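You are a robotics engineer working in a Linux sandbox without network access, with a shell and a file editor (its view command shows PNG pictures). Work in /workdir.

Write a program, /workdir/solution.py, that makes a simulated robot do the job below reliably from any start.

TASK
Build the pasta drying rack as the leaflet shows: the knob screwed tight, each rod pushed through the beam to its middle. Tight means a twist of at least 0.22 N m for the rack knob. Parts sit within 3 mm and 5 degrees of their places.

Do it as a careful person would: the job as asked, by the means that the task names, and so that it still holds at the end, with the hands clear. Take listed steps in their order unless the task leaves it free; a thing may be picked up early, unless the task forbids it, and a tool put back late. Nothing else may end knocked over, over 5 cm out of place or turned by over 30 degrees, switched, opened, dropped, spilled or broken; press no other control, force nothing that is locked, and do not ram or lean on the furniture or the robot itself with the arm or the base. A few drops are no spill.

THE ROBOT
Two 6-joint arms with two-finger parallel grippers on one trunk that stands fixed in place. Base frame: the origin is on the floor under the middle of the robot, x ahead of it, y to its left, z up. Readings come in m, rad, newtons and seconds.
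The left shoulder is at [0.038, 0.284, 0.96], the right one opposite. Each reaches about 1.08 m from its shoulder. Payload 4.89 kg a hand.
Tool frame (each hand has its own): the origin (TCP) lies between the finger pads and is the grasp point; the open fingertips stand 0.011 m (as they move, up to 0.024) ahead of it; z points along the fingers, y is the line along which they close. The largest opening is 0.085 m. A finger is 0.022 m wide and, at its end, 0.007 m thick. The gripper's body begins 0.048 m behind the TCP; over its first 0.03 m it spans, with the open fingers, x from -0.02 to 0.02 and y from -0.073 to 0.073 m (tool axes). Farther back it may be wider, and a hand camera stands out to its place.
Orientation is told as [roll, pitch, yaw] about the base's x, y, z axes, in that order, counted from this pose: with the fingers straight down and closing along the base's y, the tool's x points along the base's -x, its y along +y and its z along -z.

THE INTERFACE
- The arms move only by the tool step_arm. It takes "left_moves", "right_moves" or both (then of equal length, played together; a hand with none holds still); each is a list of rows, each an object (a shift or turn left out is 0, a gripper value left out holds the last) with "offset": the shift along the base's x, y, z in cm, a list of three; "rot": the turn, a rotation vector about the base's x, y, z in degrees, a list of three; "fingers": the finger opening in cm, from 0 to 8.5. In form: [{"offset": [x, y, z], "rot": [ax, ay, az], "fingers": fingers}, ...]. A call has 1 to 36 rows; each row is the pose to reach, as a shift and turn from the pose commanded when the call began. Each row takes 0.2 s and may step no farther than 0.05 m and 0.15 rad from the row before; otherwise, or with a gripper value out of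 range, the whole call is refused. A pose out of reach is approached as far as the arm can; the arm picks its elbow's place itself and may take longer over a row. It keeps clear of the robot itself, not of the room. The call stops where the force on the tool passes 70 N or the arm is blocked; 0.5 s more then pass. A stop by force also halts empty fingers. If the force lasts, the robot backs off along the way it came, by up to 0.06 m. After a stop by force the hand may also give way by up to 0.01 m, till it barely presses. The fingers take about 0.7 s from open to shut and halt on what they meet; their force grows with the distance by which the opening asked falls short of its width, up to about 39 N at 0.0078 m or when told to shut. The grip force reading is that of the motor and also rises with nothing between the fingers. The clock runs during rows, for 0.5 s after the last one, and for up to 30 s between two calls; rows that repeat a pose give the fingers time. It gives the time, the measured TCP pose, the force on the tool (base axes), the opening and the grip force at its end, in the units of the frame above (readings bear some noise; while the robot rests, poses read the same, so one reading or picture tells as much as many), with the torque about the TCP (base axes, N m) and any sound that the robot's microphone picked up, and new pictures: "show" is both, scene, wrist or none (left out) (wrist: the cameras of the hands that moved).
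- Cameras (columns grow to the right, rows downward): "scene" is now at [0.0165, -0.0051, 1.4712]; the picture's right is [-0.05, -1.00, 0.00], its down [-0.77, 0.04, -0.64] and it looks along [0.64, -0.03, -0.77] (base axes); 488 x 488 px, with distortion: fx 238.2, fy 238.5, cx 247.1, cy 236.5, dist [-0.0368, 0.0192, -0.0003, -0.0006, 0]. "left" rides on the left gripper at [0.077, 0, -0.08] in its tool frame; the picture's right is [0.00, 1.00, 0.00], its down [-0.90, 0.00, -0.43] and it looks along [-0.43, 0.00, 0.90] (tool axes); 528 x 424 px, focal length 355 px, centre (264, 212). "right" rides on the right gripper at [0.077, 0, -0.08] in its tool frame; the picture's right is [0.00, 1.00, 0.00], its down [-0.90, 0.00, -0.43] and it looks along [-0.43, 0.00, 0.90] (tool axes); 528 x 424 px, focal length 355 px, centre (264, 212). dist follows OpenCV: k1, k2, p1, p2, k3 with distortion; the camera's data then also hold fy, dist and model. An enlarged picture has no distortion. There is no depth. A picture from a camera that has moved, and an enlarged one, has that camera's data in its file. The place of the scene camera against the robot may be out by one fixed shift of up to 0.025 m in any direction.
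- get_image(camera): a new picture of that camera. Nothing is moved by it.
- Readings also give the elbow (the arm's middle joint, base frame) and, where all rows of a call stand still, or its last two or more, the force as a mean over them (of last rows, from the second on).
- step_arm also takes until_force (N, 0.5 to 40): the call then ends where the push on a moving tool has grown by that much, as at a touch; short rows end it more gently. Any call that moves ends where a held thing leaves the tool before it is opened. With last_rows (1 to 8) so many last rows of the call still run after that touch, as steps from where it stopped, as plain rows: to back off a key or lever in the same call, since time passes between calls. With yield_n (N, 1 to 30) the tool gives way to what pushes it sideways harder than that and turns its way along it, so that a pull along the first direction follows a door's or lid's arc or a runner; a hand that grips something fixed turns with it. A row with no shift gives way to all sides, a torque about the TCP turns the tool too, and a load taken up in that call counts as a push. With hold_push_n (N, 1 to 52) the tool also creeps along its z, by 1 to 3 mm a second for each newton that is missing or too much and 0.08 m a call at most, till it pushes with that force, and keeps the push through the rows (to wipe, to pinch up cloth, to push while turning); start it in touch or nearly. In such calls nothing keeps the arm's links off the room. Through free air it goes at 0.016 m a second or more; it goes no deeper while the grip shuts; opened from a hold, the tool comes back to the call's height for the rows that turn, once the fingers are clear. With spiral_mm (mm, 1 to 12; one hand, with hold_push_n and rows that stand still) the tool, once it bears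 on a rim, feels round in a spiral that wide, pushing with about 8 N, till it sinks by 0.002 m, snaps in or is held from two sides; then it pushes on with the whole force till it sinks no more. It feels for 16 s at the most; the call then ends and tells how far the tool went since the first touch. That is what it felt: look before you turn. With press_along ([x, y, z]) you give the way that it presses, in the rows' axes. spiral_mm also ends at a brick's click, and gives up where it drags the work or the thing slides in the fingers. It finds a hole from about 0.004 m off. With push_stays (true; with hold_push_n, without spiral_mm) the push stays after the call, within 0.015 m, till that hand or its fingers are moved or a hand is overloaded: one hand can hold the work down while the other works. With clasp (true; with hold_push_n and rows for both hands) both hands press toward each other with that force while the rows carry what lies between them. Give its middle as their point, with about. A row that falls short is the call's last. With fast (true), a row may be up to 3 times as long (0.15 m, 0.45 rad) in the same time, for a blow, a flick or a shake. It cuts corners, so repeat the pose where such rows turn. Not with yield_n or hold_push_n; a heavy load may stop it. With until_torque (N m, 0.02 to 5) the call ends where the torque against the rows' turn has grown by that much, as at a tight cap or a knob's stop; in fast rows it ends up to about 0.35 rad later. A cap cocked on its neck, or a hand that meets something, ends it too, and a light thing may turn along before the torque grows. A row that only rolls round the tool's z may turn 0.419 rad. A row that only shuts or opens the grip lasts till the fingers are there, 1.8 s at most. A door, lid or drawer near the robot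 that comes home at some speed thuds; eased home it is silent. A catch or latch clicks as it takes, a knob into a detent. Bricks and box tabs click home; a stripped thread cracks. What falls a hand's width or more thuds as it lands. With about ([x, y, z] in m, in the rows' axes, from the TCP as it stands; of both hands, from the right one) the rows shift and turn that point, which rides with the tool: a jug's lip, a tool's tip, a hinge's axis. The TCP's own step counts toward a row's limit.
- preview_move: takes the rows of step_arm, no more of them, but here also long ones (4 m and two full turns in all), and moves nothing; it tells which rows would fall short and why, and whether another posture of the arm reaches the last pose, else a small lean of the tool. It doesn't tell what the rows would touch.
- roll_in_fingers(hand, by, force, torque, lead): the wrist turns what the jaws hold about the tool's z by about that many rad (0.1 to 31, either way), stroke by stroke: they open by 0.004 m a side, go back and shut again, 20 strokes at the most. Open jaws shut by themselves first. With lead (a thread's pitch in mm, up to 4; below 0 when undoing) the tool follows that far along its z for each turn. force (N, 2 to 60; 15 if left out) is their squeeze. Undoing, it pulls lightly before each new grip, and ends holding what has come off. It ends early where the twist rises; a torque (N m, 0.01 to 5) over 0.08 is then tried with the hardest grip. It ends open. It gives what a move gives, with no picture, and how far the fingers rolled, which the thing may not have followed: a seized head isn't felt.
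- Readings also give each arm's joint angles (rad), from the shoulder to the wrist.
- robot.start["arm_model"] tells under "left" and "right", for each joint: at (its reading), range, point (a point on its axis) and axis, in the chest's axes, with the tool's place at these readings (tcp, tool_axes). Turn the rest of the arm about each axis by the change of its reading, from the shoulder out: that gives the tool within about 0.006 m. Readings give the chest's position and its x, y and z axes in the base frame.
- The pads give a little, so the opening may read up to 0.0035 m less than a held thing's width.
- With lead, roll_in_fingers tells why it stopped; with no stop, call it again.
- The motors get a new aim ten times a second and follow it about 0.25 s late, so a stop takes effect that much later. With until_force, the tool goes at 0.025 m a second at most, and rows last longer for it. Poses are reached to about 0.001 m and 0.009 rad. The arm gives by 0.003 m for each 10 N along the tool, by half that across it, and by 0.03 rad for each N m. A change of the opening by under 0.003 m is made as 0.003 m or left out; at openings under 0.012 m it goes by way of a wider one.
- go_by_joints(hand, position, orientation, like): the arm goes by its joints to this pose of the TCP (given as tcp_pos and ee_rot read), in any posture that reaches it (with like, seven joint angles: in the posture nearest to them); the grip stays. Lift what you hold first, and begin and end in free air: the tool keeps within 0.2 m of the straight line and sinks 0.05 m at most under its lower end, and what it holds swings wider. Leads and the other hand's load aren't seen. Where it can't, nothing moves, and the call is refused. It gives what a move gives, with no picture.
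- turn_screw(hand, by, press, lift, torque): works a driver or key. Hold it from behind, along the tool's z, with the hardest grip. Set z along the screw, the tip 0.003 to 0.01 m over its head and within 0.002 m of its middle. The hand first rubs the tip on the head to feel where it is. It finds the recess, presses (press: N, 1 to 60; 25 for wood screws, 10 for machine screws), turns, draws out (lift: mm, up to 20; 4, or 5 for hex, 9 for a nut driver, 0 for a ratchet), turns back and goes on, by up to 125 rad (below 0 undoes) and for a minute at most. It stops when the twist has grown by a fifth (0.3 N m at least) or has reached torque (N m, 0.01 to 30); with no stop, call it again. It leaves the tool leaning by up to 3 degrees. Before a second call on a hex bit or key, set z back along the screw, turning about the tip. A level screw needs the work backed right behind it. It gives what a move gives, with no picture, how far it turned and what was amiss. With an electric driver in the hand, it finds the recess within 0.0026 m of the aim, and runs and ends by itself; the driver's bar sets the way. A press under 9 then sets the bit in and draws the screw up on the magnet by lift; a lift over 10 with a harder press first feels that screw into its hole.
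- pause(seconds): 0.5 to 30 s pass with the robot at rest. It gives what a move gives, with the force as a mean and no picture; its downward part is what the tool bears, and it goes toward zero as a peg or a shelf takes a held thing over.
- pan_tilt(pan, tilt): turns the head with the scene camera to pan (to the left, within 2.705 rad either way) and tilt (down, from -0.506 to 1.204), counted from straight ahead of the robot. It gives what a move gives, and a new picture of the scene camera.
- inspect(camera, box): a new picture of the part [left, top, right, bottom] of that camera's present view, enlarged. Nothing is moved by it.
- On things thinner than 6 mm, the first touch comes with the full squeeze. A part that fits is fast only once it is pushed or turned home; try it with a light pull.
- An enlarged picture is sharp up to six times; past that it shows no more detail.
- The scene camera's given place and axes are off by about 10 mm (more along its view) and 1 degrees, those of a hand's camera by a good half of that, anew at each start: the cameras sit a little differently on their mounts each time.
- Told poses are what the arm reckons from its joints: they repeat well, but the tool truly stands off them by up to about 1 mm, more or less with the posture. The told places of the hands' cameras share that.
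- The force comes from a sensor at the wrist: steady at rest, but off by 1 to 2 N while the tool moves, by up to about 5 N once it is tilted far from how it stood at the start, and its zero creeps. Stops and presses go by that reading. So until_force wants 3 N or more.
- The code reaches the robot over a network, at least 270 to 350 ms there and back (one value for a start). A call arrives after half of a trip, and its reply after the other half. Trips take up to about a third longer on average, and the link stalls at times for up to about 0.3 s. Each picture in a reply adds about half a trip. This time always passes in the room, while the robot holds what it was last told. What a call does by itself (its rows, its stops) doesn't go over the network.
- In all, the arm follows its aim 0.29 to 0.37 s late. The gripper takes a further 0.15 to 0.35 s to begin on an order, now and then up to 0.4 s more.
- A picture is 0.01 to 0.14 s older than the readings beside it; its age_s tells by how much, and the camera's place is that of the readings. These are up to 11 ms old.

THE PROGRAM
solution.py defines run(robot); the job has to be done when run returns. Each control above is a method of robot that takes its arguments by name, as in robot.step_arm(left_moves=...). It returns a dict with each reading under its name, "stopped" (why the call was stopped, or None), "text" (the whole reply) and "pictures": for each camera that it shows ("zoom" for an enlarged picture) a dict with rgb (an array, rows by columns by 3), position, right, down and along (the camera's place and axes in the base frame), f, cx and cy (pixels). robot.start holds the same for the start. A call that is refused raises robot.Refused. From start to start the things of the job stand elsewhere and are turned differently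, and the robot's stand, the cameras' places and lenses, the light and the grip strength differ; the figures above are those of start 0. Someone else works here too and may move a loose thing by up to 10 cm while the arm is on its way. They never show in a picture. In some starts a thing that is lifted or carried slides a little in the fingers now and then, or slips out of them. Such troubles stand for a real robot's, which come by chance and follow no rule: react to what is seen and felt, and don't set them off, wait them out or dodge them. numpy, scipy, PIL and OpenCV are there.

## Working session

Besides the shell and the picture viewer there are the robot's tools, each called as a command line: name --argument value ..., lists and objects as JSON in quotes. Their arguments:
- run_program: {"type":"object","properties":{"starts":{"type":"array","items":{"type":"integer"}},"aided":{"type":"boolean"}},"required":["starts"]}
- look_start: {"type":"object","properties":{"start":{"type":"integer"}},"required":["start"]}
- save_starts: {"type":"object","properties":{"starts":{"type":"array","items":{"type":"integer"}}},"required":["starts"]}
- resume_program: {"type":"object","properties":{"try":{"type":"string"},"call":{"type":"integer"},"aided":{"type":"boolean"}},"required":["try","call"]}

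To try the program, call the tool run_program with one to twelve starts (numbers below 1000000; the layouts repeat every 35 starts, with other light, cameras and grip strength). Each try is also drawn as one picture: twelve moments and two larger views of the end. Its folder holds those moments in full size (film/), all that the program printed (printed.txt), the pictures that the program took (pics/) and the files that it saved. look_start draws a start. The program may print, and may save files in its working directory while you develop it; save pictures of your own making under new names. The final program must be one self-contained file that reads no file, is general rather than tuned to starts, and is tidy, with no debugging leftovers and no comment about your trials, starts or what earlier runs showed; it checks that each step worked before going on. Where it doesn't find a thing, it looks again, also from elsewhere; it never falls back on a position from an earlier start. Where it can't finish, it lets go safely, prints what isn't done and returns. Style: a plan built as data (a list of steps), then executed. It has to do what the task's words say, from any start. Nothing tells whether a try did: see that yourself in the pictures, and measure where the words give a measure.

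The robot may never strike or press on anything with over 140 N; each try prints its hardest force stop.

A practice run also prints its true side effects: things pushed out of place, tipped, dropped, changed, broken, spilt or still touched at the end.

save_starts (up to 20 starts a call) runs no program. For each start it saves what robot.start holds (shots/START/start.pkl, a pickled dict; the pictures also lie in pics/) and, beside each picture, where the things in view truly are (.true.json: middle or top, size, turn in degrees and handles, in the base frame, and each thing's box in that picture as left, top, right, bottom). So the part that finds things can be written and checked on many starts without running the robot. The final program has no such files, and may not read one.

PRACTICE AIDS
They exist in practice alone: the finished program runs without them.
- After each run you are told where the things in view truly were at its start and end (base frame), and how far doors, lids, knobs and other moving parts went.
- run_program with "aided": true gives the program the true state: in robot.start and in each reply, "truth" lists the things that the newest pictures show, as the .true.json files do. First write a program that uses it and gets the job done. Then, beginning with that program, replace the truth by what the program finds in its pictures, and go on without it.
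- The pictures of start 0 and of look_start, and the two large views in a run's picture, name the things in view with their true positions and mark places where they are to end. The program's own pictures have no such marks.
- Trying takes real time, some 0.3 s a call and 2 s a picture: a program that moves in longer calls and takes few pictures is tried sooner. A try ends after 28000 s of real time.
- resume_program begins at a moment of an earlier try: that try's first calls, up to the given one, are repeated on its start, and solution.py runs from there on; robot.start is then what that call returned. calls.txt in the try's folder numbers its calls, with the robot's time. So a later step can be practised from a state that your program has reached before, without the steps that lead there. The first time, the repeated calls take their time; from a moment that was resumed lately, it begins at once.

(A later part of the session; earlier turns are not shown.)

```bash
cd /workdir/dev && cat e_hand.py f_find.py
```

```text
class Trouble(Exception):
    """Something didn't go as it should."""


@dataclass(eq=False)
class Thing:
    kind: Kind
    pose: np.ndarray

    def blocks(self, grow=0.0):
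        return placed(self.pose, self.kind.blocks, grow)


def camera_pose(picture):
    axes = np.array([picture["right"], picture["down"], picture["along"]]).T
    return pose(picture["position"], Rotation.from_matrix(axes).as_matrix())


def steps_between(a, b, step):
    distance, angle = gap(a, b)
    count = int(max(distance / step, angle / min(6.0, 300 * step))) + 1
    return [between(a, b, (k + 1) / count) for k in range(count)]


class Hand:
    """One arm with its gripper and camera. Its poses count as the camera's told place has them."""

    def __init__(self, robot, readings, side):
        self.robot, self.readings, self.side = robot, readings, side
        self.arm = Arm(readings["arm_model"][side], readings["chest position"])
        self.lens, self.mount, self.offset, self.aim = None, NOMINAL_MOUNT, np.eye(4), self.told
        self.held = None      # the kind of thing in the fingers
        self.grip = None      # its pose in the tool's frame
        self.home = None      # the place that it was taken from
        self.way_out = None   # the pose to draw back to from close work
        self.steadying = False   # it holds the post of the rack
        self.in_vain = []     # poses at which it failed to take a thing

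    def call(self, control, **arguments):
        reply = getattr(self.robot, control)(**arguments)
        self.readings.update(reply)
        return reply

    def read(self, name):
        return np.array(self.readings[f"{self.side}_{name}"])

    @property
    def told(self):
        return pose(self.read("tcp_pos"), Rotation.from_euler("xyz", self.read("ee_rot")).as_matrix()) @ DOWN

    @property
    def tool(self):
        return self.told @ self.offset

    @property
    def target(self):
        return self.aim @ self.offset

    @property
    def opening(self):
        return float(np.clip(self.read("opening"), 0, OPEN))

    @property
    def angles(self):
        return self.read("joint angles")[self.arm.joints]

    def load(self, tool, grow=0.0):
        """The blocks of the held thing, with the tool at this pose."""
        return placed(tool @ self.grip, self.held.blocks, grow) if self.held else []

    def blocks(self, angles):
        """Blocks round this arm, for the other one to keep away from."""
        (tool,), (balls,) = self.arm.follow(angles[None])
        hand = [block((-0.045, -0.045, -0.25), (0.1, 0.045, -0.07)), block((-0.02, -0.075, -0.08), (0.02, 0.075, 0.024))]
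        return [Block(pose(ball[:3]), np.full(3, 0.055)) for ball in balls] + placed(tool, hand)

    def room(self, angles, opening, blocks, load=()):
        """How far the arm, the hand and its load keep from the blocks at each row of joint angles."""
        tools, arm = self.arm.follow(angles)
        hand = carried(tools, np.vstack([hand_balls(opening), *load]))
        apart = norm(hand[:, 5:, None, :3] - arm[:, None, :8, :3], axis=-1) - hand[:, 5:, None, 3]
        return np.minimum(clearance(np.concatenate([arm, hand], 1), blocks), apart.min((1, 2)) - 0.04)

    def effort(self, tools, opening, blocks, margin=0.002):
        """How awkward each of these poses is for the arm; endless where it lacks the reach or the room."""
        angles, _ = self.arm.solve(tools)
        slack = np.minimum(angles - self.arm.low, self.arm.high - angles).min(1)
        good = slack > 0.15
        if good.any():
            good[good] = self.room(angles[good], opening, blocks) > margin
        return np.where(good, 0.3 * np.abs(angles[:, 5]) + 2 * np.maximum(0.5 - slack, 0), np.inf)

    def play(self, tools, opening=None, **options):
        """Takes the tool through these poses, a row each. Returns why it stopped short, if it did."""
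        for first in range(0, len(tools), 26):
            way = [tool @ inv(self.offset) for tool in tools[first:first + 26]]
            rows = [{"offset": (100 * (to[:3, 3] - self.aim[:3, 3])).tolist(),
                     "rot": np.degrees(rotvec(to @ inv(self.aim))).tolist()} for to in way]
            if opening is not None:
                rows[0]["fingers"] = 100 * opening
            stopped = self.call("step_arm", **{f"{self.side}_moves": rows}, **options)["stopped"]
            if stopped:
                fine = [p for a, b in zip([self.aim] + way, way) for p in steps_between(a, b, 0.0002)]
                self.aim = min(fine, key=lambda p: norm(p[:3, 3] - self.read("tcp_pos")))
            else:
                self.aim = way[-1]
            distance, angle = gap(self.aim, self.told)
            if distance > 0.012 or angle > 4:
                self.aim, stopped = self.told, stopped or "fell short"
            self.check_load()
            if stopped:
                return stopped
        return None

    def straight(self, goal, step=0.02, rest=0, **options):
        """Goes straight to a pose, or from each to the next of several."""
        way = [self.target, *np.reshape(goal, (-1, 4, 4))]
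        return self.play([p for a, b in zip(way, way[1:]) for p in steps_between(a, b, step)] + way[-1:] * rest, **options)

    def glide(self, goal, step=0.02, rest=0, opening=None):
        """The same through free air."""
        stopped = self.straight(goal, step, rest, opening=opening)
        if stopped:
            raise Trouble(f"the {self.side} hand was stopped: {stopped}")

    def travel(self, goal, blocks, opening=None):
        """Goes to a pose by a way that keeps clear of the blocks."""
        (end,), (reached,) = self.arm.solve([goal])
        if not reached:
            raise Trouble(f"the {self.side} arm doesn't reach there")
        load = fill(self.load(np.eye(4)), 0.025) if self.held else ()
        widest = max(self.opening, opening or 0)
        start = self.angles
        least = self.room(np.array([start, end]), widest, blocks, load) - 0.002
        if least[1] < -0.005:
            raise Trouble(f"there is no room for the {self.side} hand")

        def spaced(a, b):
            return np.linspace(a, b, 2 + int(norm(b - a) / 0.02))

        def free(a, b):
            angles = spaced(a, b)
            needed = np.minimum(least[0] + 0.05 * norm(angles - start, axis=1), least[1] + 0.05 * norm(angles - end, axis=1))
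            return (np.all((angles >= np.minimum(self.arm.low, start)) & (angles <= np.maximum(self.arm.high, start)))
                    and np.all(self.room(angles, widest, blocks, load) > np.minimum(needed, 0.03)))

        way = find_route(start, end, free)
        if way is None:
            raise Trouble(f"the {self.side} arm finds no way")
        rows = []
        for a, b in zip(way, way[1:]):
            tools = self.arm.follow(spaced(a, b))[0]
            spans = np.array([gap(p, q) for p, q in zip(tools, tools[1:])]) / (0.035, 6.0)
            count = int(spans.max() * len(spans)) + 1
            rows += [*self.arm.follow(np.linspace(a, b, count + 1)[1:])[0], tools[-1]]
        self.way_out = None
        stopped = self.play(rows[:-2] + [goal] * 3, opening)
        self.aim = self.told
        if stopped:
            raise Trouble(f"the {self.side} arm was stopped on its way: {stopped}")

    def settle(self, goal, point, way):
        """Comes up to the goal along this way, and again with a better aim till this point of the tool is on its line."""
        for _ in range(4):
            self.play(steps_between(self.target, pose(-0.007 * way) @ goal, 0.02) + [pose(-0.0035 * way) @ goal, goal, goal])
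            miss = apply(goal, point) - apply(self.tool, point)
            miss -= (miss @ way) * way
            if not 0.0003 < norm(miss) < 0.005:
                break
            self.aim = pose(-0.9 * miss) @ self.aim

    def set_fingers(self, opening):
        self.call("step_arm", **{f"{self.side}_moves": [{"fingers": 100 * opening}]})

    def check_load(self):
        if self.held and self.opening < self.held.width - 0.006:
            name, self.held = self.held.name, None
            raise Trouble(f"the {name} slipped out of the fingers")

    def let_go(self, opening):
        """Opens the fingers and draws them back."""
        self.held, self.steadying = None, False
        self.set_fingers(opening)
        self.aim = self.told
        self.way_out = self.target @ shift(z=-0.06)
        self.glide(self.way_out)

    def picture(self, box=None):
        if box is None:
            return self.call("get_image", camera=self.side)["pictures"][self.side]
        return self.call("inspect", camera=self.side, box=[int(b) for b in box])["pictures"]["zoom"]

    def calibrate(self):
        """Finds how the camera sits on the hand, from pictures of the empty fingers."""
        shots = []
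        for opening, close_up in ((0.06, False), (0.04, True), (0.025, True), (OPEN, False)):
            self.call("step_arm", **{f"{self.side}_moves": [{"fingers": 100 * opening}] * 7})
            if not shots:
                self.lens = self.picture()
            height, width = self.lens["rgb"].shape[:2]
            box = (width / 4, height / 2, 3 * width / 4, height) if close_up else None
            shots.append((self.picture(box) if shots else self.lens, self.opening))
        self.mount, support = find_mount(shots)
        return support > PLAUSIBLE

    def look(self, blocks=None):
        """A view from the hand's camera; if blocks are given, enlarged to just hold them."""
        box = None
        if blocks:
            whole = View(self.lens, self.tool @ self.mount)
            pixels = np.clip(whole.pixels(fill(blocks, 0.05)[:, :3]), 0, whole.size)
            share = np.clip(np.max((pixels.max(0) - pixels.min(0) + 12) / whole.size), 0.2, 1)
            corner = np.clip((pixels.max(0) + pixels.min(0) - share * whole.size) / 2, 0, (1 - share) * whole.size)
            box = np.r_[corner, corner + share * whole.size] if share < 0.9 else None
        picture = self.picture(box)
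        tool = camera_pose(picture) @ inv(NOMINAL_MOUNT)
        self.offset = inv(self.told) @ tool
        return View(picture, tool @ self.mount, tool, placed(tool, finger_screens(self.opening)))

    def regard(self, *views):
        """Measures how the held thing sits in the fingers."""
        fitted = find_grip(self.held, self.grip, views or [self.look(self.load(self.tool, 0.006))])
        if fitted.quality > PLAUSIBLE:
            self.grip = fitted.pose @ self.grip
        return fitted.quality > PLAUSIBLE


# ---------------------------------------------------------------- finding things on the table

CELL = 0.003
GRID = np.stack(np.meshgrid(np.arange(0.45, 1.16, CELL), np.arange(-0.75, 0.75, CELL), indexing="ij"), -1)


def corners(blocks):
    return fill(blocks, 1.0)[:, :3]


def greenness(rgb):
    red, green, blue = np.moveaxis(rgb, -1, 0)
    return np.clip((green - np.maximum(red, blue)) / (green + red + 10), -0.01, 0.06)


def plan_view(views, height, shade=greenness):
    """The shade of each cell of the table's plan at this height, most of all as the nearest view has it; NaN if unseen."""
    points = np.dstack([GRID, np.full(GRID.shape[:2], height)])
    total, weights = np.zeros((2, *GRID.shape[:2]))
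    for view in views:
        image = shade(view.smooth)
        for screen in view.screens:
            box = corners([screen])
            if apply(inv(view.camera), box)[:, 2].min() > 0.005:
                cv2.fillConvexPoly(image, cv2.convexHull(np.round(view.pixels(box)).astype(np.int32)), np.nan)
        seen = cv2.remap(image, view.pixels(points).astype(np.float32), None, cv2.INTER_LINEAR, borderValue=np.nan)
        weight = np.isfinite(seen) * norm(points - view.camera[:3, 3], axis=2) ** -12
        total, weights = total + weight * np.nan_to_num(seen), weights + weight
    return (total / np.where(weights > 0, weights, np.nan)).astype(np.float32)


def table_edges(views, top):
    """The lines (normal and offset) that bound the green table top."""
    green = plan_view(views, top)
    patches = cv2.connectedComponents(cv2.erode((green > 0.015).astype(np.uint8), np.ones((3, 3))))[1]
    sure = np.bincount(patches[green > 0.04], minlength=patches.max() + 1)
    sure[0] = 0
    return ConvexHull(GRID[(sure > 0.15 * sure.max())[patches]]).equations


def stencil(kind, yaw, halo):
    """Weights that answer to the thing's footprint and, by the weight of the halo, to bare table all round it."""
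    half = int(norm(corners(kind.blocks)[:, :2], axis=1).max() / CELL) + 6
    cells = np.stack(np.meshgrid(*[CELL * np.arange(-half, half + 1)] * 2, indexing="ij"), -1) @ turn(Z, yaw)[:2, :2]
    if kind.period:
        out = np.min([np.max(np.abs(cells - b.frame[:2, 3]) - b.half[:2], -1) for b in kind.blocks], 0)
    else:
        out = norm(cells, axis=-1) - kind.width / 2
    inside, around = np.clip(0.5 - out / CELL, 0, 1), np.clip(2 - np.abs(out - 0.009) / CELL, 0, 1)
    return (inside / inside.sum() - halo * around / around.sum()).astype(np.float32) / (1 + halo)


def solidity(views, height):
    return np.nan_to_num(1 - 2 * np.clip(plan_view(views, height) / 0.05, 0, 1))


def likely_places(kind, plan, level, edges, count, halo=1):
    """The poses at which the plan looks most like the thing, and how much."""
    on_table = np.max(GRID @ edges[:, :2].T + edges[:, 2], -1) < -0.015
    yaws = np.arange(0, kind.period or 1, 2.5 if kind is ROD else 4)
    answers = np.stack([cv2.filter2D(plan * on_table, -1, stencil(kind, yaw, halo), borderType=cv2.BORDER_CONSTANT) for yaw in yaws])
    best = answers.max(0) * on_table
    for _ in range(count):
        cell = np.unravel_index(best.argmax(), best.shape)
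        at = pose((*GRID[cell], level)) @ turn(Z, yaws[answers[:, cell[0], cell[1]].argmax()])
        yield at, best[cell]
        local = (GRID - GRID[cell]) @ at[:2, :2]
        best[np.all(np.abs(local) < np.maximum(0.7 * kind.blocks[0].half[:2], 0.015), -1)] = 0


def find(kind, views, top, edges, known, count):
    """Up to so many things of this kind that the views show beside the known ones."""
    screens = [b for thing in known if not (kind is ROD and thing.kind is REST) for b in thing.blocks(0.005)]
    views = [view.behind(screens) for view in views]
    freedom = (0.01, 0.01, 0.01 if kind in (BASE, ROD) else 0, 0, 0, 3 if kind.period else 0)
    ends = [np.eye(4)] + [shift(x=POST_TOP) @ turn(Z, 180)] * (kind is POST)
    level = top + (ROD_RADIUS + RAIL_TOP) / 2 if kind is ROD else top + kind.level
    plan, candidates = solidity(views, level + kind.blocks[0].frame[2, 3] + 0.7 * kind.blocks[0].half[2]), []
    for at, likeness in likely_places(kind, plan, level, edges, count + 3):
        view = max(views, key=lambda v: len(visible_outline(v, kind.outline, at)[0]) ** 2 / norm((v.camera - at)[:3, 3]))
        fitted = max((fit(kind.outline, [view], at @ end, freedom, 0.007) for end in ends),
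                     key=lambda f: (f.support - 0.5) * f.count)
        levels = top + np.array([ROD_RADIUS, RAIL_TOP] if kind is ROD else [kind.level])
        if kind is not BASE:
            fitted.pose[2, 3] = min(levels, key=lambda z: abs(z - fitted.pose[2, 3]))
        if likeness > 0.4 and fitted.support > PLAUSIBLE:
            candidates.append((likeness * fitted.support, Thing(kind, fitted.pose)))
    found = []
    for _, thing in sorted(candidates, key=lambda entry: -entry[0]):
        frame, half = thing.blocks()[0]
        axis = carried(frame, np.linspace(-1, 1, 21)[:, None] * (half[0], 0, 0, 0))
        if np.mean(clearance(axis[:, None], [b for other in known + found for b in other.blocks()]) < 0.003) < 0.4:
            found.append(thing)
    return found[:count]


def suspects(kind, views, top, edges):
    """Places at which a part may lie that isn't clear of all else: narrow things on the green, dark or pale spots anywhere."""
    if kind.period:
        plan = solidity(views, top + 0.015)
        plan[cv2.morphologyEx(plan, cv2.MORPH_OPEN, np.ones((int(kind.width / CELL) + 6,) * 2)) > -0.5] = 0
    else:
        plan = plan_view(views, top + 0.03, lambda rgb: np.log(20 + rgb[..., 2]) * (1 if kind is SPACER else -1))
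        plan = np.nan_to_num(plan - np.nanmedian(plan[:, 150:350]))
    places = likely_places(kind, plan * (GRID[..., 0] < FAR), top + kind.level, edges, 6, not kind.period)
    return [(at, likeness) for at, likeness in places]


ATTITUDES = {POST: [np.eye(4), turn(Z, 180)], BEAM: [turn(X, roll) for roll in (0, 90, 180, 270)],
             KNOB: [np.eye(4), turn(Y, 180)] + [turn(Z, yaw) @ turn(Y, tilt) for yaw in range(0, 360, 45) for tilt in (55, 90, 135)]}


def recognise(kind, views, at):
    """Fits a part that may lie in any attitude, also on others, with its middle about here or somewhat higher."""
    spread = (0.024, 0.008), (0.015, 0.003), (0.02, 0.004), None, (12, 2), (4, 2)
    moves = shift(z=0.014) @ (lattice(*spread) if kind.period else lattice((0.018, 0.003), (0.018, 0.003), spread[2]))
    freedom = (0.005, 0.003, 0.003, 5 * (kind is not ROD), 2, 2) if kind.period else (0.003, 0.003, 0.003, 12, 12, 12)
    blur = np.clip(0.001 * pixels_per_metre(views[0], kind.outline, at), 1.5, 8)
    fits = []
    for attitude in ATTITUDES.get(kind, [np.eye(4)]):
        own = attitude @ inv(kind.blocks[0].frame)
        for start in sweep(views, moved(kind.outline, own), at, moves, blur, 4 if kind.period else 2):
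            fitted = fit(moved(kind.outline, own), views, start, freedom, 0.003)
            fits.append(fitted._replace(pose=fitted.pose @ own))
    return fits
```

```bash
cd /workdir/dev && cat g_bench.py
```

```text
# ---------------------------------------------------------------- the rack, and how its parts are held

@dataclass(eq=False)
class Seat:
    """A part's place in the rack. The rack's frame lies on top of the post, x along the beam."""
    kind: Kind
    pose: np.ndarray
    side: str = "left"   # the hand that brings the part
    entry: float = 0.0   # how far over its place the part meets the socket or the stud
    hover: float = 0.0   # how far over that it is aimed
    rest: float = 0.0    # how far over its place it comes to rest
    drop: float = 0.002  # from how far over that it may be let go

    def blocks(self, rack, grow=0.0):
        return placed(rack @ self.pose, self.kind.blocks, grow)


STUD, DECK = STUD_TOP - POST_TOP, BEAM_TOP - NOTCH_DEPTH
BASE_SEAT = Seat(BASE, shift(z=-POST_TOP - SOCKET_FLOOR))
POST_SEAT = Seat(POST, shift(z=-POST_TOP) @ turn(Y, -90), entry=BOSS_TOP - SOCKET_FLOOR, hover=0.012)
BEAM_SEAT = Seat(BEAM, shift(z=-NOTCH_DEPTH), entry=STUD + NOTCH_DEPTH, hover=0.008)
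SPACER_SEAT = Seat(SPACER, shift(z=DECK) @ turn(Z, 30), entry=STUD - DECK, hover=0.015, drop=0.012)
KNOB_SEAT = Seat(KNOB, shift(z=DECK + SPACER_TOP) @ turn(Z, 30), entry=STUD - DECK - SPACER_TOP, hover=0.015, rest=0.006)
ROD_SEATS = [Seat(ROD, shift(x, 0, HOLE_HEIGHT - NOTCH_DEPTH) @ turn(Z, 90), "right") for x in HOLES]
SEATS = [BASE_SEAT, POST_SEAT, BEAM_SEAT, SPACER_SEAT, KNOB_SEAT, *ROD_SEATS]

HOVER, LIFT, SIDE_STEP = 0.08, 0.06, 0.05
SAG = 0.06   # room under a carried rod, in case that it droops
STAND_OFF = 0.042   # how near to the beam's middle the fingers come with a rod
TOP_VIEW = hand_pose((-0.04, 0, 0.14), 0, -20)   # of the left hand on the rack
ROD_VIEW = hand_pose((-0.089, 0, 0.126), 0, -25)   # of the right hand on a rod in its seat
STEADY_HOLD = hand_pose((0, 0, -0.1), 0, -80)   # of the left hand on the post, under the beam
ROD_WAY = [(-0.08, 0.11), (-0.16, 0.06), (-0.16, -0.009), (-0.143, -0.009)]   # along and over the hole's axis


def before(seat):
    return SEATS[:SEATS.index(seat)]


def rack_outline(seats):
    """The edges near the top of the post, with these parts in their seats."""
    def crown_outline(eye):
        out = []
        for seat in seats:
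            edges = moved(seat.kind.outline, seat.pose)(eye)
            others = [b for other in seats if other is not seat for b in other.blocks(np.eye(4), -0.0002)]
            out.append(edges[(edges[:, 2] > -0.03) & ~hidden(edges[:, :3], eye, others)])
        return np.vstack(out)
    return crown_outline


def stations(seat, rack, tool):
    """The poses that the tool, at this pose on the part, passes on its way into the seat and out again."""
    home = rack @ seat.pose @ tool
    if seat.kind is ROD:
        *way, home = [rack @ seat.pose @ shift(x, 0, z) @ tool for x, z in ROD_WAY + [(-STAND_OFF, 0)]]
    else:
        way = [shift(z=seat.entry + seat.hover) @ home @ shift(y=side * SIDE_STEP) for side in (1, -1)]
    return np.array(way + [home, home @ shift(z=-LIFT)])


Grasp = namedtuple("Grasp", "tool opening cost")


def grasps(kind, point, fingers, leans, yaws=(0,)):
    """Poses of the tool in a part's frame. fingers: how low their tips reach and their opening, from roomy to tight."""
    out = []
    for (rank, (floor, opening)), lean, yaw in product(enumerate(fingers), leans, yaws):
        tool = hand_pose(point, yaw, lean)
        balls = carried(tool, hand_balls(kind.width))
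        tool = tool @ shift(z=(np.min(balls[:, 2] - balls[:, 3]) - floor) / -tool[2, 2])
        out.append(Grasp(tool, opening, 2 * rank + abs(lean) / 25))
    return out


LEANS = (0, -15, -28, 15, 30, 45)
ROLLS = {ROD: range(-40, 41, 10), POST: (0, 25, -25), BEAM: (0, 18, -18, 28, -28)}
FINGERS = {BASE: [(0.0225, OPEN)], POST: [(-0.009, 0.045), (-0.003, 0.033)], BEAM: [(0.008, 0.045), (0.013, 0.034)],
           SPACER: [(0.001, 0.04), (0.001, 0.033)], KNOB: [(0.006, 0.05), (0.009, 0.042)],
           ROD: [(-0.0138, 0.028), (-0.009, 0.024), (-0.004, 0.02)]}
TO_CARRY = {BASE: grasps(BASE, 0.028 * Z, FINGERS[BASE], LEANS[:-1]),
            POST: grasps(POST, 0.12 * X, FINGERS[POST], LEANS, (0, 180)),
            BEAM: grasps(BEAM, 0.02 * Z, FINGERS[BEAM], LEANS),
            SPACER: grasps(SPACER, 0.004 * Z, FINGERS[SPACER], LEANS),
            KNOB: grasps(KNOB, 0.016 * Z, FINGERS[KNOB], LEANS),
            ROD: grasps(ROD, 0 * X, FINGERS[ROD][-1:], LEANS)}
TO_BUILD = {POST: grasps(POST, 0.08 * X, FINGERS[POST][:1], (45,)),
            BEAM: grasps(BEAM, 0.02 * Z, FINGERS[BEAM], (0, -10)),
            SPACER: grasps(SPACER, 0.004 * Z, FINGERS[SPACER], (0, -15)),
            KNOB: grasps(KNOB, 0.016 * Z, FINGERS[KNOB], (0,)),
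            ROD: grasps(ROD, 0 * X, FINGERS[ROD], (-32,))}


def spins(kind):
    """The turns under which a lying part can be taken, and what speaks against each.

    A long part that lies far off is taken with the hand leaning sideways; a square one then tips up as the fingers shut.
    """
    middle, half = kind.blocks[0]
    turns, costs = [], []
    for yaw, roll in product(np.arange(0, 360, kind.period or 15), ROLLS.get(kind, [0])):
        tipped = np.abs(turn(X, roll)[2, :3]) @ half - half[2] if kind is not ROD else 0
        turns.append(shift(z=tipped) @ turn(Z, yaw) @ middle @ turn(X, roll) @ inv(middle))
        costs.append(abs(roll) / (25 if kind is ROD else 5))
    return np.array(turns), np.array(costs)


# ---------------------------------------------------------------- the work place

PARKS = {"left": hand_pose((0.5, 0.55, 1.1)), "right": hand_pose((0.5, -0.55, 1.1))}
FIRST_GUESS_OF_TOP = 0.74
FAR = 1.02   # nothing is put down beyond this, where the leaflet and other things stand


class Bench:
    """The two hands, and what is known of the table and the things on it."""

    def __init__(self, robot):
        readings = dict(robot.start)
        self.hands = {side: Hand(robot, readings, side) for side in PARKS}
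        self.top, self.edges, self.back = FIRST_GUESS_OF_TOP, None, FAR + 0.04
        self.loose, self.built, self.rack = [], [], None

    def lying(self, kind):
        return [thing for thing in self.loose if thing.kind is kind]

    def place(self, seat):
        return self.rack @ seat.pose

    def furniture(self):
        return [block((0.5, -1.2, 0.6), (1.5, 1.2, self.top - 0.003)), block((self.back, -1.2, 0.6), (1.5, 1.2, 1.3)),
                block((0.6, 0.7, 0.6), (1.5, 1.2, 1.0)), block((0.6, -0.8, 0.6), (1.5, -1.2, 1.0))]

    def blocks(self, without=None, grow=0.0):
        """The blocks of all loose and built parts but this one."""
        return ([b for thing in self.loose if thing is not without for b in thing.blocks(grow)]
                + [b for seat in self.built if seat is not without for b in seat.blocks(self.rack, grow)])

    def surroundings(self, thing):
        """What a hand has to keep clear of at a loose thing."""
        return self.furniture() + self.blocks(thing)

    def steadying_arm(self, rack):
        left = self.hands["left"]
        return left.blocks(left.arm.solve([rack @ STEADY_HOLD])[0][0])

    def surroundings_at(self, seat, thing, berth=0.015):
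        """The same by the time that this seat's turn has come."""
        gone = {other.kind for other in before(seat) if other not in self.built} - {ROD}
        others = [b for other in self.loose if other is not thing and other.kind not in gone for b in other.blocks()]
        rack = [b for other in before(seat) for b in other.blocks(self.rack, berth * (other is not BASE_SEAT))]
        return self.furniture() + others + rack + (self.steadying_arm(self.rack) if seat.kind is ROD else [])

    def clutter(self):
        """Blocks that cover all places where a part may be, for as long as these aren't known."""
        return [block((0.5, -1.2, 0.6), (1.5, 1.2, self.top + 0.05))] + (BEAM_SEAT.blocks(self.rack) if self.built else [])

    def go(self, side, tool, opening=None, avoid=()):
        """Brings a hand to a pose, with the other one out of the way."""
        (other,) = PARKS.keys() - {side}
        if not self.hands[other].steadying:
            self.park(other)
        self.travel(side, tool, opening, avoid)
        return self.hands[side]

    def travel(self, side, tool, opening=None, avoid=()):
        hand, (other,) = self.hands[side], [hand for hand in self.hands.values() if hand.side != side]
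        if hand.steadying:
            hand.let_go(0.06)
        table = block((0.5, -1.2, 0.6), (1.5, 1.2, self.top))
        hand.travel(tool, [table, *self.furniture(), *self.blocks(), *other.blocks(other.angles), *avoid], opening)

    def park(self, side):
        if gap(self.hands[side].tool, PARKS[side])[0] > 0.02:
            self.travel(side, PARKS[side], OPEN)

    def inside(self, points):
        """How far each set of points keeps within the table's edges."""
        return -np.max(points[..., :2] @ self.edges[:, :2].T + self.edges[:, 2], (-1, -2))

    def take_stock(self, views):
        """Finds the base and all loose things in the views. Returns the names of those that are missing."""
        first = self.edges is None
        self.edges = table_edges(views, self.top)
        upper = [Thing(seat.kind, self.place(seat)) for seat in self.built[1:]]
        self.loose, missing = [], []
        for kind in (BASE, REST, BEAM, POST, ROD, KNOB, SPACER):
            wanted = 1 if kind in (BASE, REST) else sum(seat.kind is kind for seat in SEATS if seat not in self.built)
            found = find(kind, views, self.top, self.edges, upper + self.loose, wanted) if wanted else []
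            if kind is BASE and found:
                self.top = found[0].pose[2, 3] = found[0].pose[2, 3] if first else self.top
            for thing in found:
                self.back = max(self.back, corners(thing.blocks())[:, 0].max() + 0.03)
            self.loose += found
            missing += [kind.name] * (len(found) < wanted and kind is not REST)
        if self.built:
            for base in self.lying(BASE):
                self.loose.remove(base)
                distance, angle = gap(self.rack_on(base.pose), self.rack)
                if distance > 0.006 or angle > 3:
                    self.rack = self.rack_on(base.pose)
        return missing

    def rack_on(self, base):
        """The rack's frame over a base at this pose, turned as nearly as can be like the present one."""
        return min(base @ spins(BASE)[0] @ inv(BASE_SEAT.pose), key=lambda rack: gap(rack, self.rack)[1])


# ---------------------------------------------------------------- planning

Pick = namedtuple("Pick", "cost side thing spin grasp goal")


def efforts(hand, places, grasp, blocks):
    """For each of a part's poses: how awkward it is to take the part or to leave it there."""
    tools = places @ grasp.tool
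    out = hand.effort(tools, grasp.opening, blocks)
    for further, opening in ((tools @ shift(z=-HOVER), OPEN), (shift(z=LIFT) @ tools, grasp.opening)):
        good = np.isfinite(out)
        if good.any():
            out[good] = np.maximum(out[good], hand.effort(further[good], opening, blocks))
    return out


def plan_take(bench, side, thing, grasp, blocks):
    turns, costs = spins(thing.kind)
    costs = costs + grasp.cost + efforts(bench.hands[side], thing.pose @ turns, grasp, blocks)
    for tool in bench.hands[side].in_vain:
        costs += 5 * (norm((thing.pose @ turns @ grasp.tool - tool) * (0.02, 0.02, 0.02, 1), axis=(1, 2)) < 0.005)
    return Pick(costs.min(), side, thing, turns[costs.argmin()], grasp, None)


def cheapest(picks):
    return min((pick for pick in picks if np.isfinite(pick.cost)), key=lambda pick: pick.cost, default=None)


def serves(bench, seat, rack, tool, opening):
    """Does the seat's hand, at this pose on its part, get it into a rack that stands there?"""
    blocks = bench.furniture() + [b for other in before(seat) for b in other.blocks(rack, -0.003)]
    return np.isfinite(bench.hands[seat.side].effort(stations(seat, rack, tool), opening, blocks, 0)).all()


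def grasps_into(bench, seat, rack):
    return [grasp for grasp in TO_BUILD[seat.kind] if serves(bench, seat, rack, grasp.tool, grasp.opening)]


def workable(bench, rack):
    """Do the hands reach all that there is to do on a rack that stands there?"""
    holds = rack @ np.array([TOP_VIEW, STEADY_HOLD @ shift(z=-HOVER), STEADY_HOLD])
    return (np.isfinite(bench.hands["left"].effort(holds, OPEN, bench.furniture())).all()
            and all(grasps_into(bench, seat, rack) for seat in SEATS[1:]))


def plan_fetch(bench, seat):
    """The best way to take a part for this seat from where it lies, or None."""
    usable = grasps_into(bench, seat, bench.rack)
    return cheapest(plan_take(bench, seat.side, thing, grasp, bench.surroundings_at(seat, thing))
                    for thing in bench.lying(seat.kind) for grasp in usable)


def free_spots(bench, kind, without, near):
    """Poses at which such a thing lies clear of all else and of the rack's site, and what speaks against each."""
    middle = kind.blocks[0].frame[0, 3] * X
    grid = lattice((0.21, 0.03), (0.6, 0.03), None, None, None, (180, 15 if kind.period else 30))
    spots = shift(0.8, 0, bench.top + kind.level) @ grid @ pose(-middle)
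    ends = carried(spots, fill(kind.blocks, 1.0))
    inside = np.where(ends[..., 0].max(1) < FAR, bench.inside(ends), 0)
    spots, inside = spots[inside > 0.025], inside[inside > 0.025]
    site = BASE_SEAT.blocks(bench.rack) if kind is not BASE else []
    apart = clearance(carried(spots, fill(kind.blocks, 0.03)), bench.blocks(without) + site)
    away = norm((spots @ pose(middle))[:, :2, 3] - near[:2], axis=1)
    costs = 40 * np.maximum(0.06 - apart, 0) + 30 * np.maximum(0.06 - inside, 0) + 5 * away
    return spots[apart > 0.03], costs[apart > 0.03]


def plan_put(hand, grasp, goals, costs, blocks):
    """The cost of the best of these goals for a thing that is held so, and that goal."""
    order = np.argsort(costs)[:np.count_nonzero(np.isfinite(costs))]
    if not len(order):
        return np.inf, None
    order = np.unique(order[(np.linspace(0, 1, 300) ** 2 * (len(order) - 1)).round().astype(int)])
    costs = costs[order] + efforts(hand, goals[order], grasp, blocks)
    return costs.min(), goals[order][costs.argmin()] if np.isfinite(costs.min()) else None


def plan_carry(bench, thing, goals, costs):
    """The best way to bring a thing to one of the goals, or None."""
    blocks = bench.surroundings(thing) + [b for seat in bench.built[1:] for b in seat.blocks(bench.rack, 0.015)]
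    takes = [plan_take(bench, side, thing, grasp, blocks) for side in bench.hands for grasp in TO_CARRY[thing.kind]]
    best = None
    for take in sorted(takes, key=lambda pick: pick.cost):
        if np.isfinite(take.cost) and (best is None or take.cost + costs.min() < best.cost):
            cost, goal = plan_put(bench.hands[take.side], take.grasp, goals, costs, blocks)
            best = cheapest([take._replace(cost=take.cost + cost, goal=goal), *filter(None, [best])])
    return best


def plan_handy(bench, thing):
    """A way to lay a part where its hand can take it for the rack; failing that, toward the middle of the table."""
    seat = next(seat for seat in SEATS if seat.kind is thing.kind and seat not in bench.built)
    spots, costs = free_spots(bench, thing.kind, thing, thing.blocks()[0].frame[:3, 3])
    for grasp in grasps_into(bench, seat, bench.rack)[:1] if len(spots) else []:
        handy = costs + efforts(bench.hands[seat.side], spots, grasp, bench.surroundings_at(seat, thing, 0.05))
        pick = plan_carry(bench, thing, spots, handy)
        if pick:
            return pick
    spots, costs = free_spots(bench, thing.kind, thing, bench.rack[:3, 3])
    costs[norm((spots - thing.pose)[:, :3, 3], axis=1) < 0.05] = np.inf
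    return plan_carry(bench, thing, spots, costs) if len(spots) else None


def plan_rehouse(bench, thing):
    """A way to make a part handy or, where the fingers don't get at it, to move one of its neighbours."""
    neighbours = [other for other in bench.loose if other is not thing and other.kind not in (BASE, REST)
                  and clearance(fill(other.blocks()), thing.blocks()) < 0.03]
    return next(filter(None, (plan_handy(bench, part) for part in [thing] + neighbours)), None)
```

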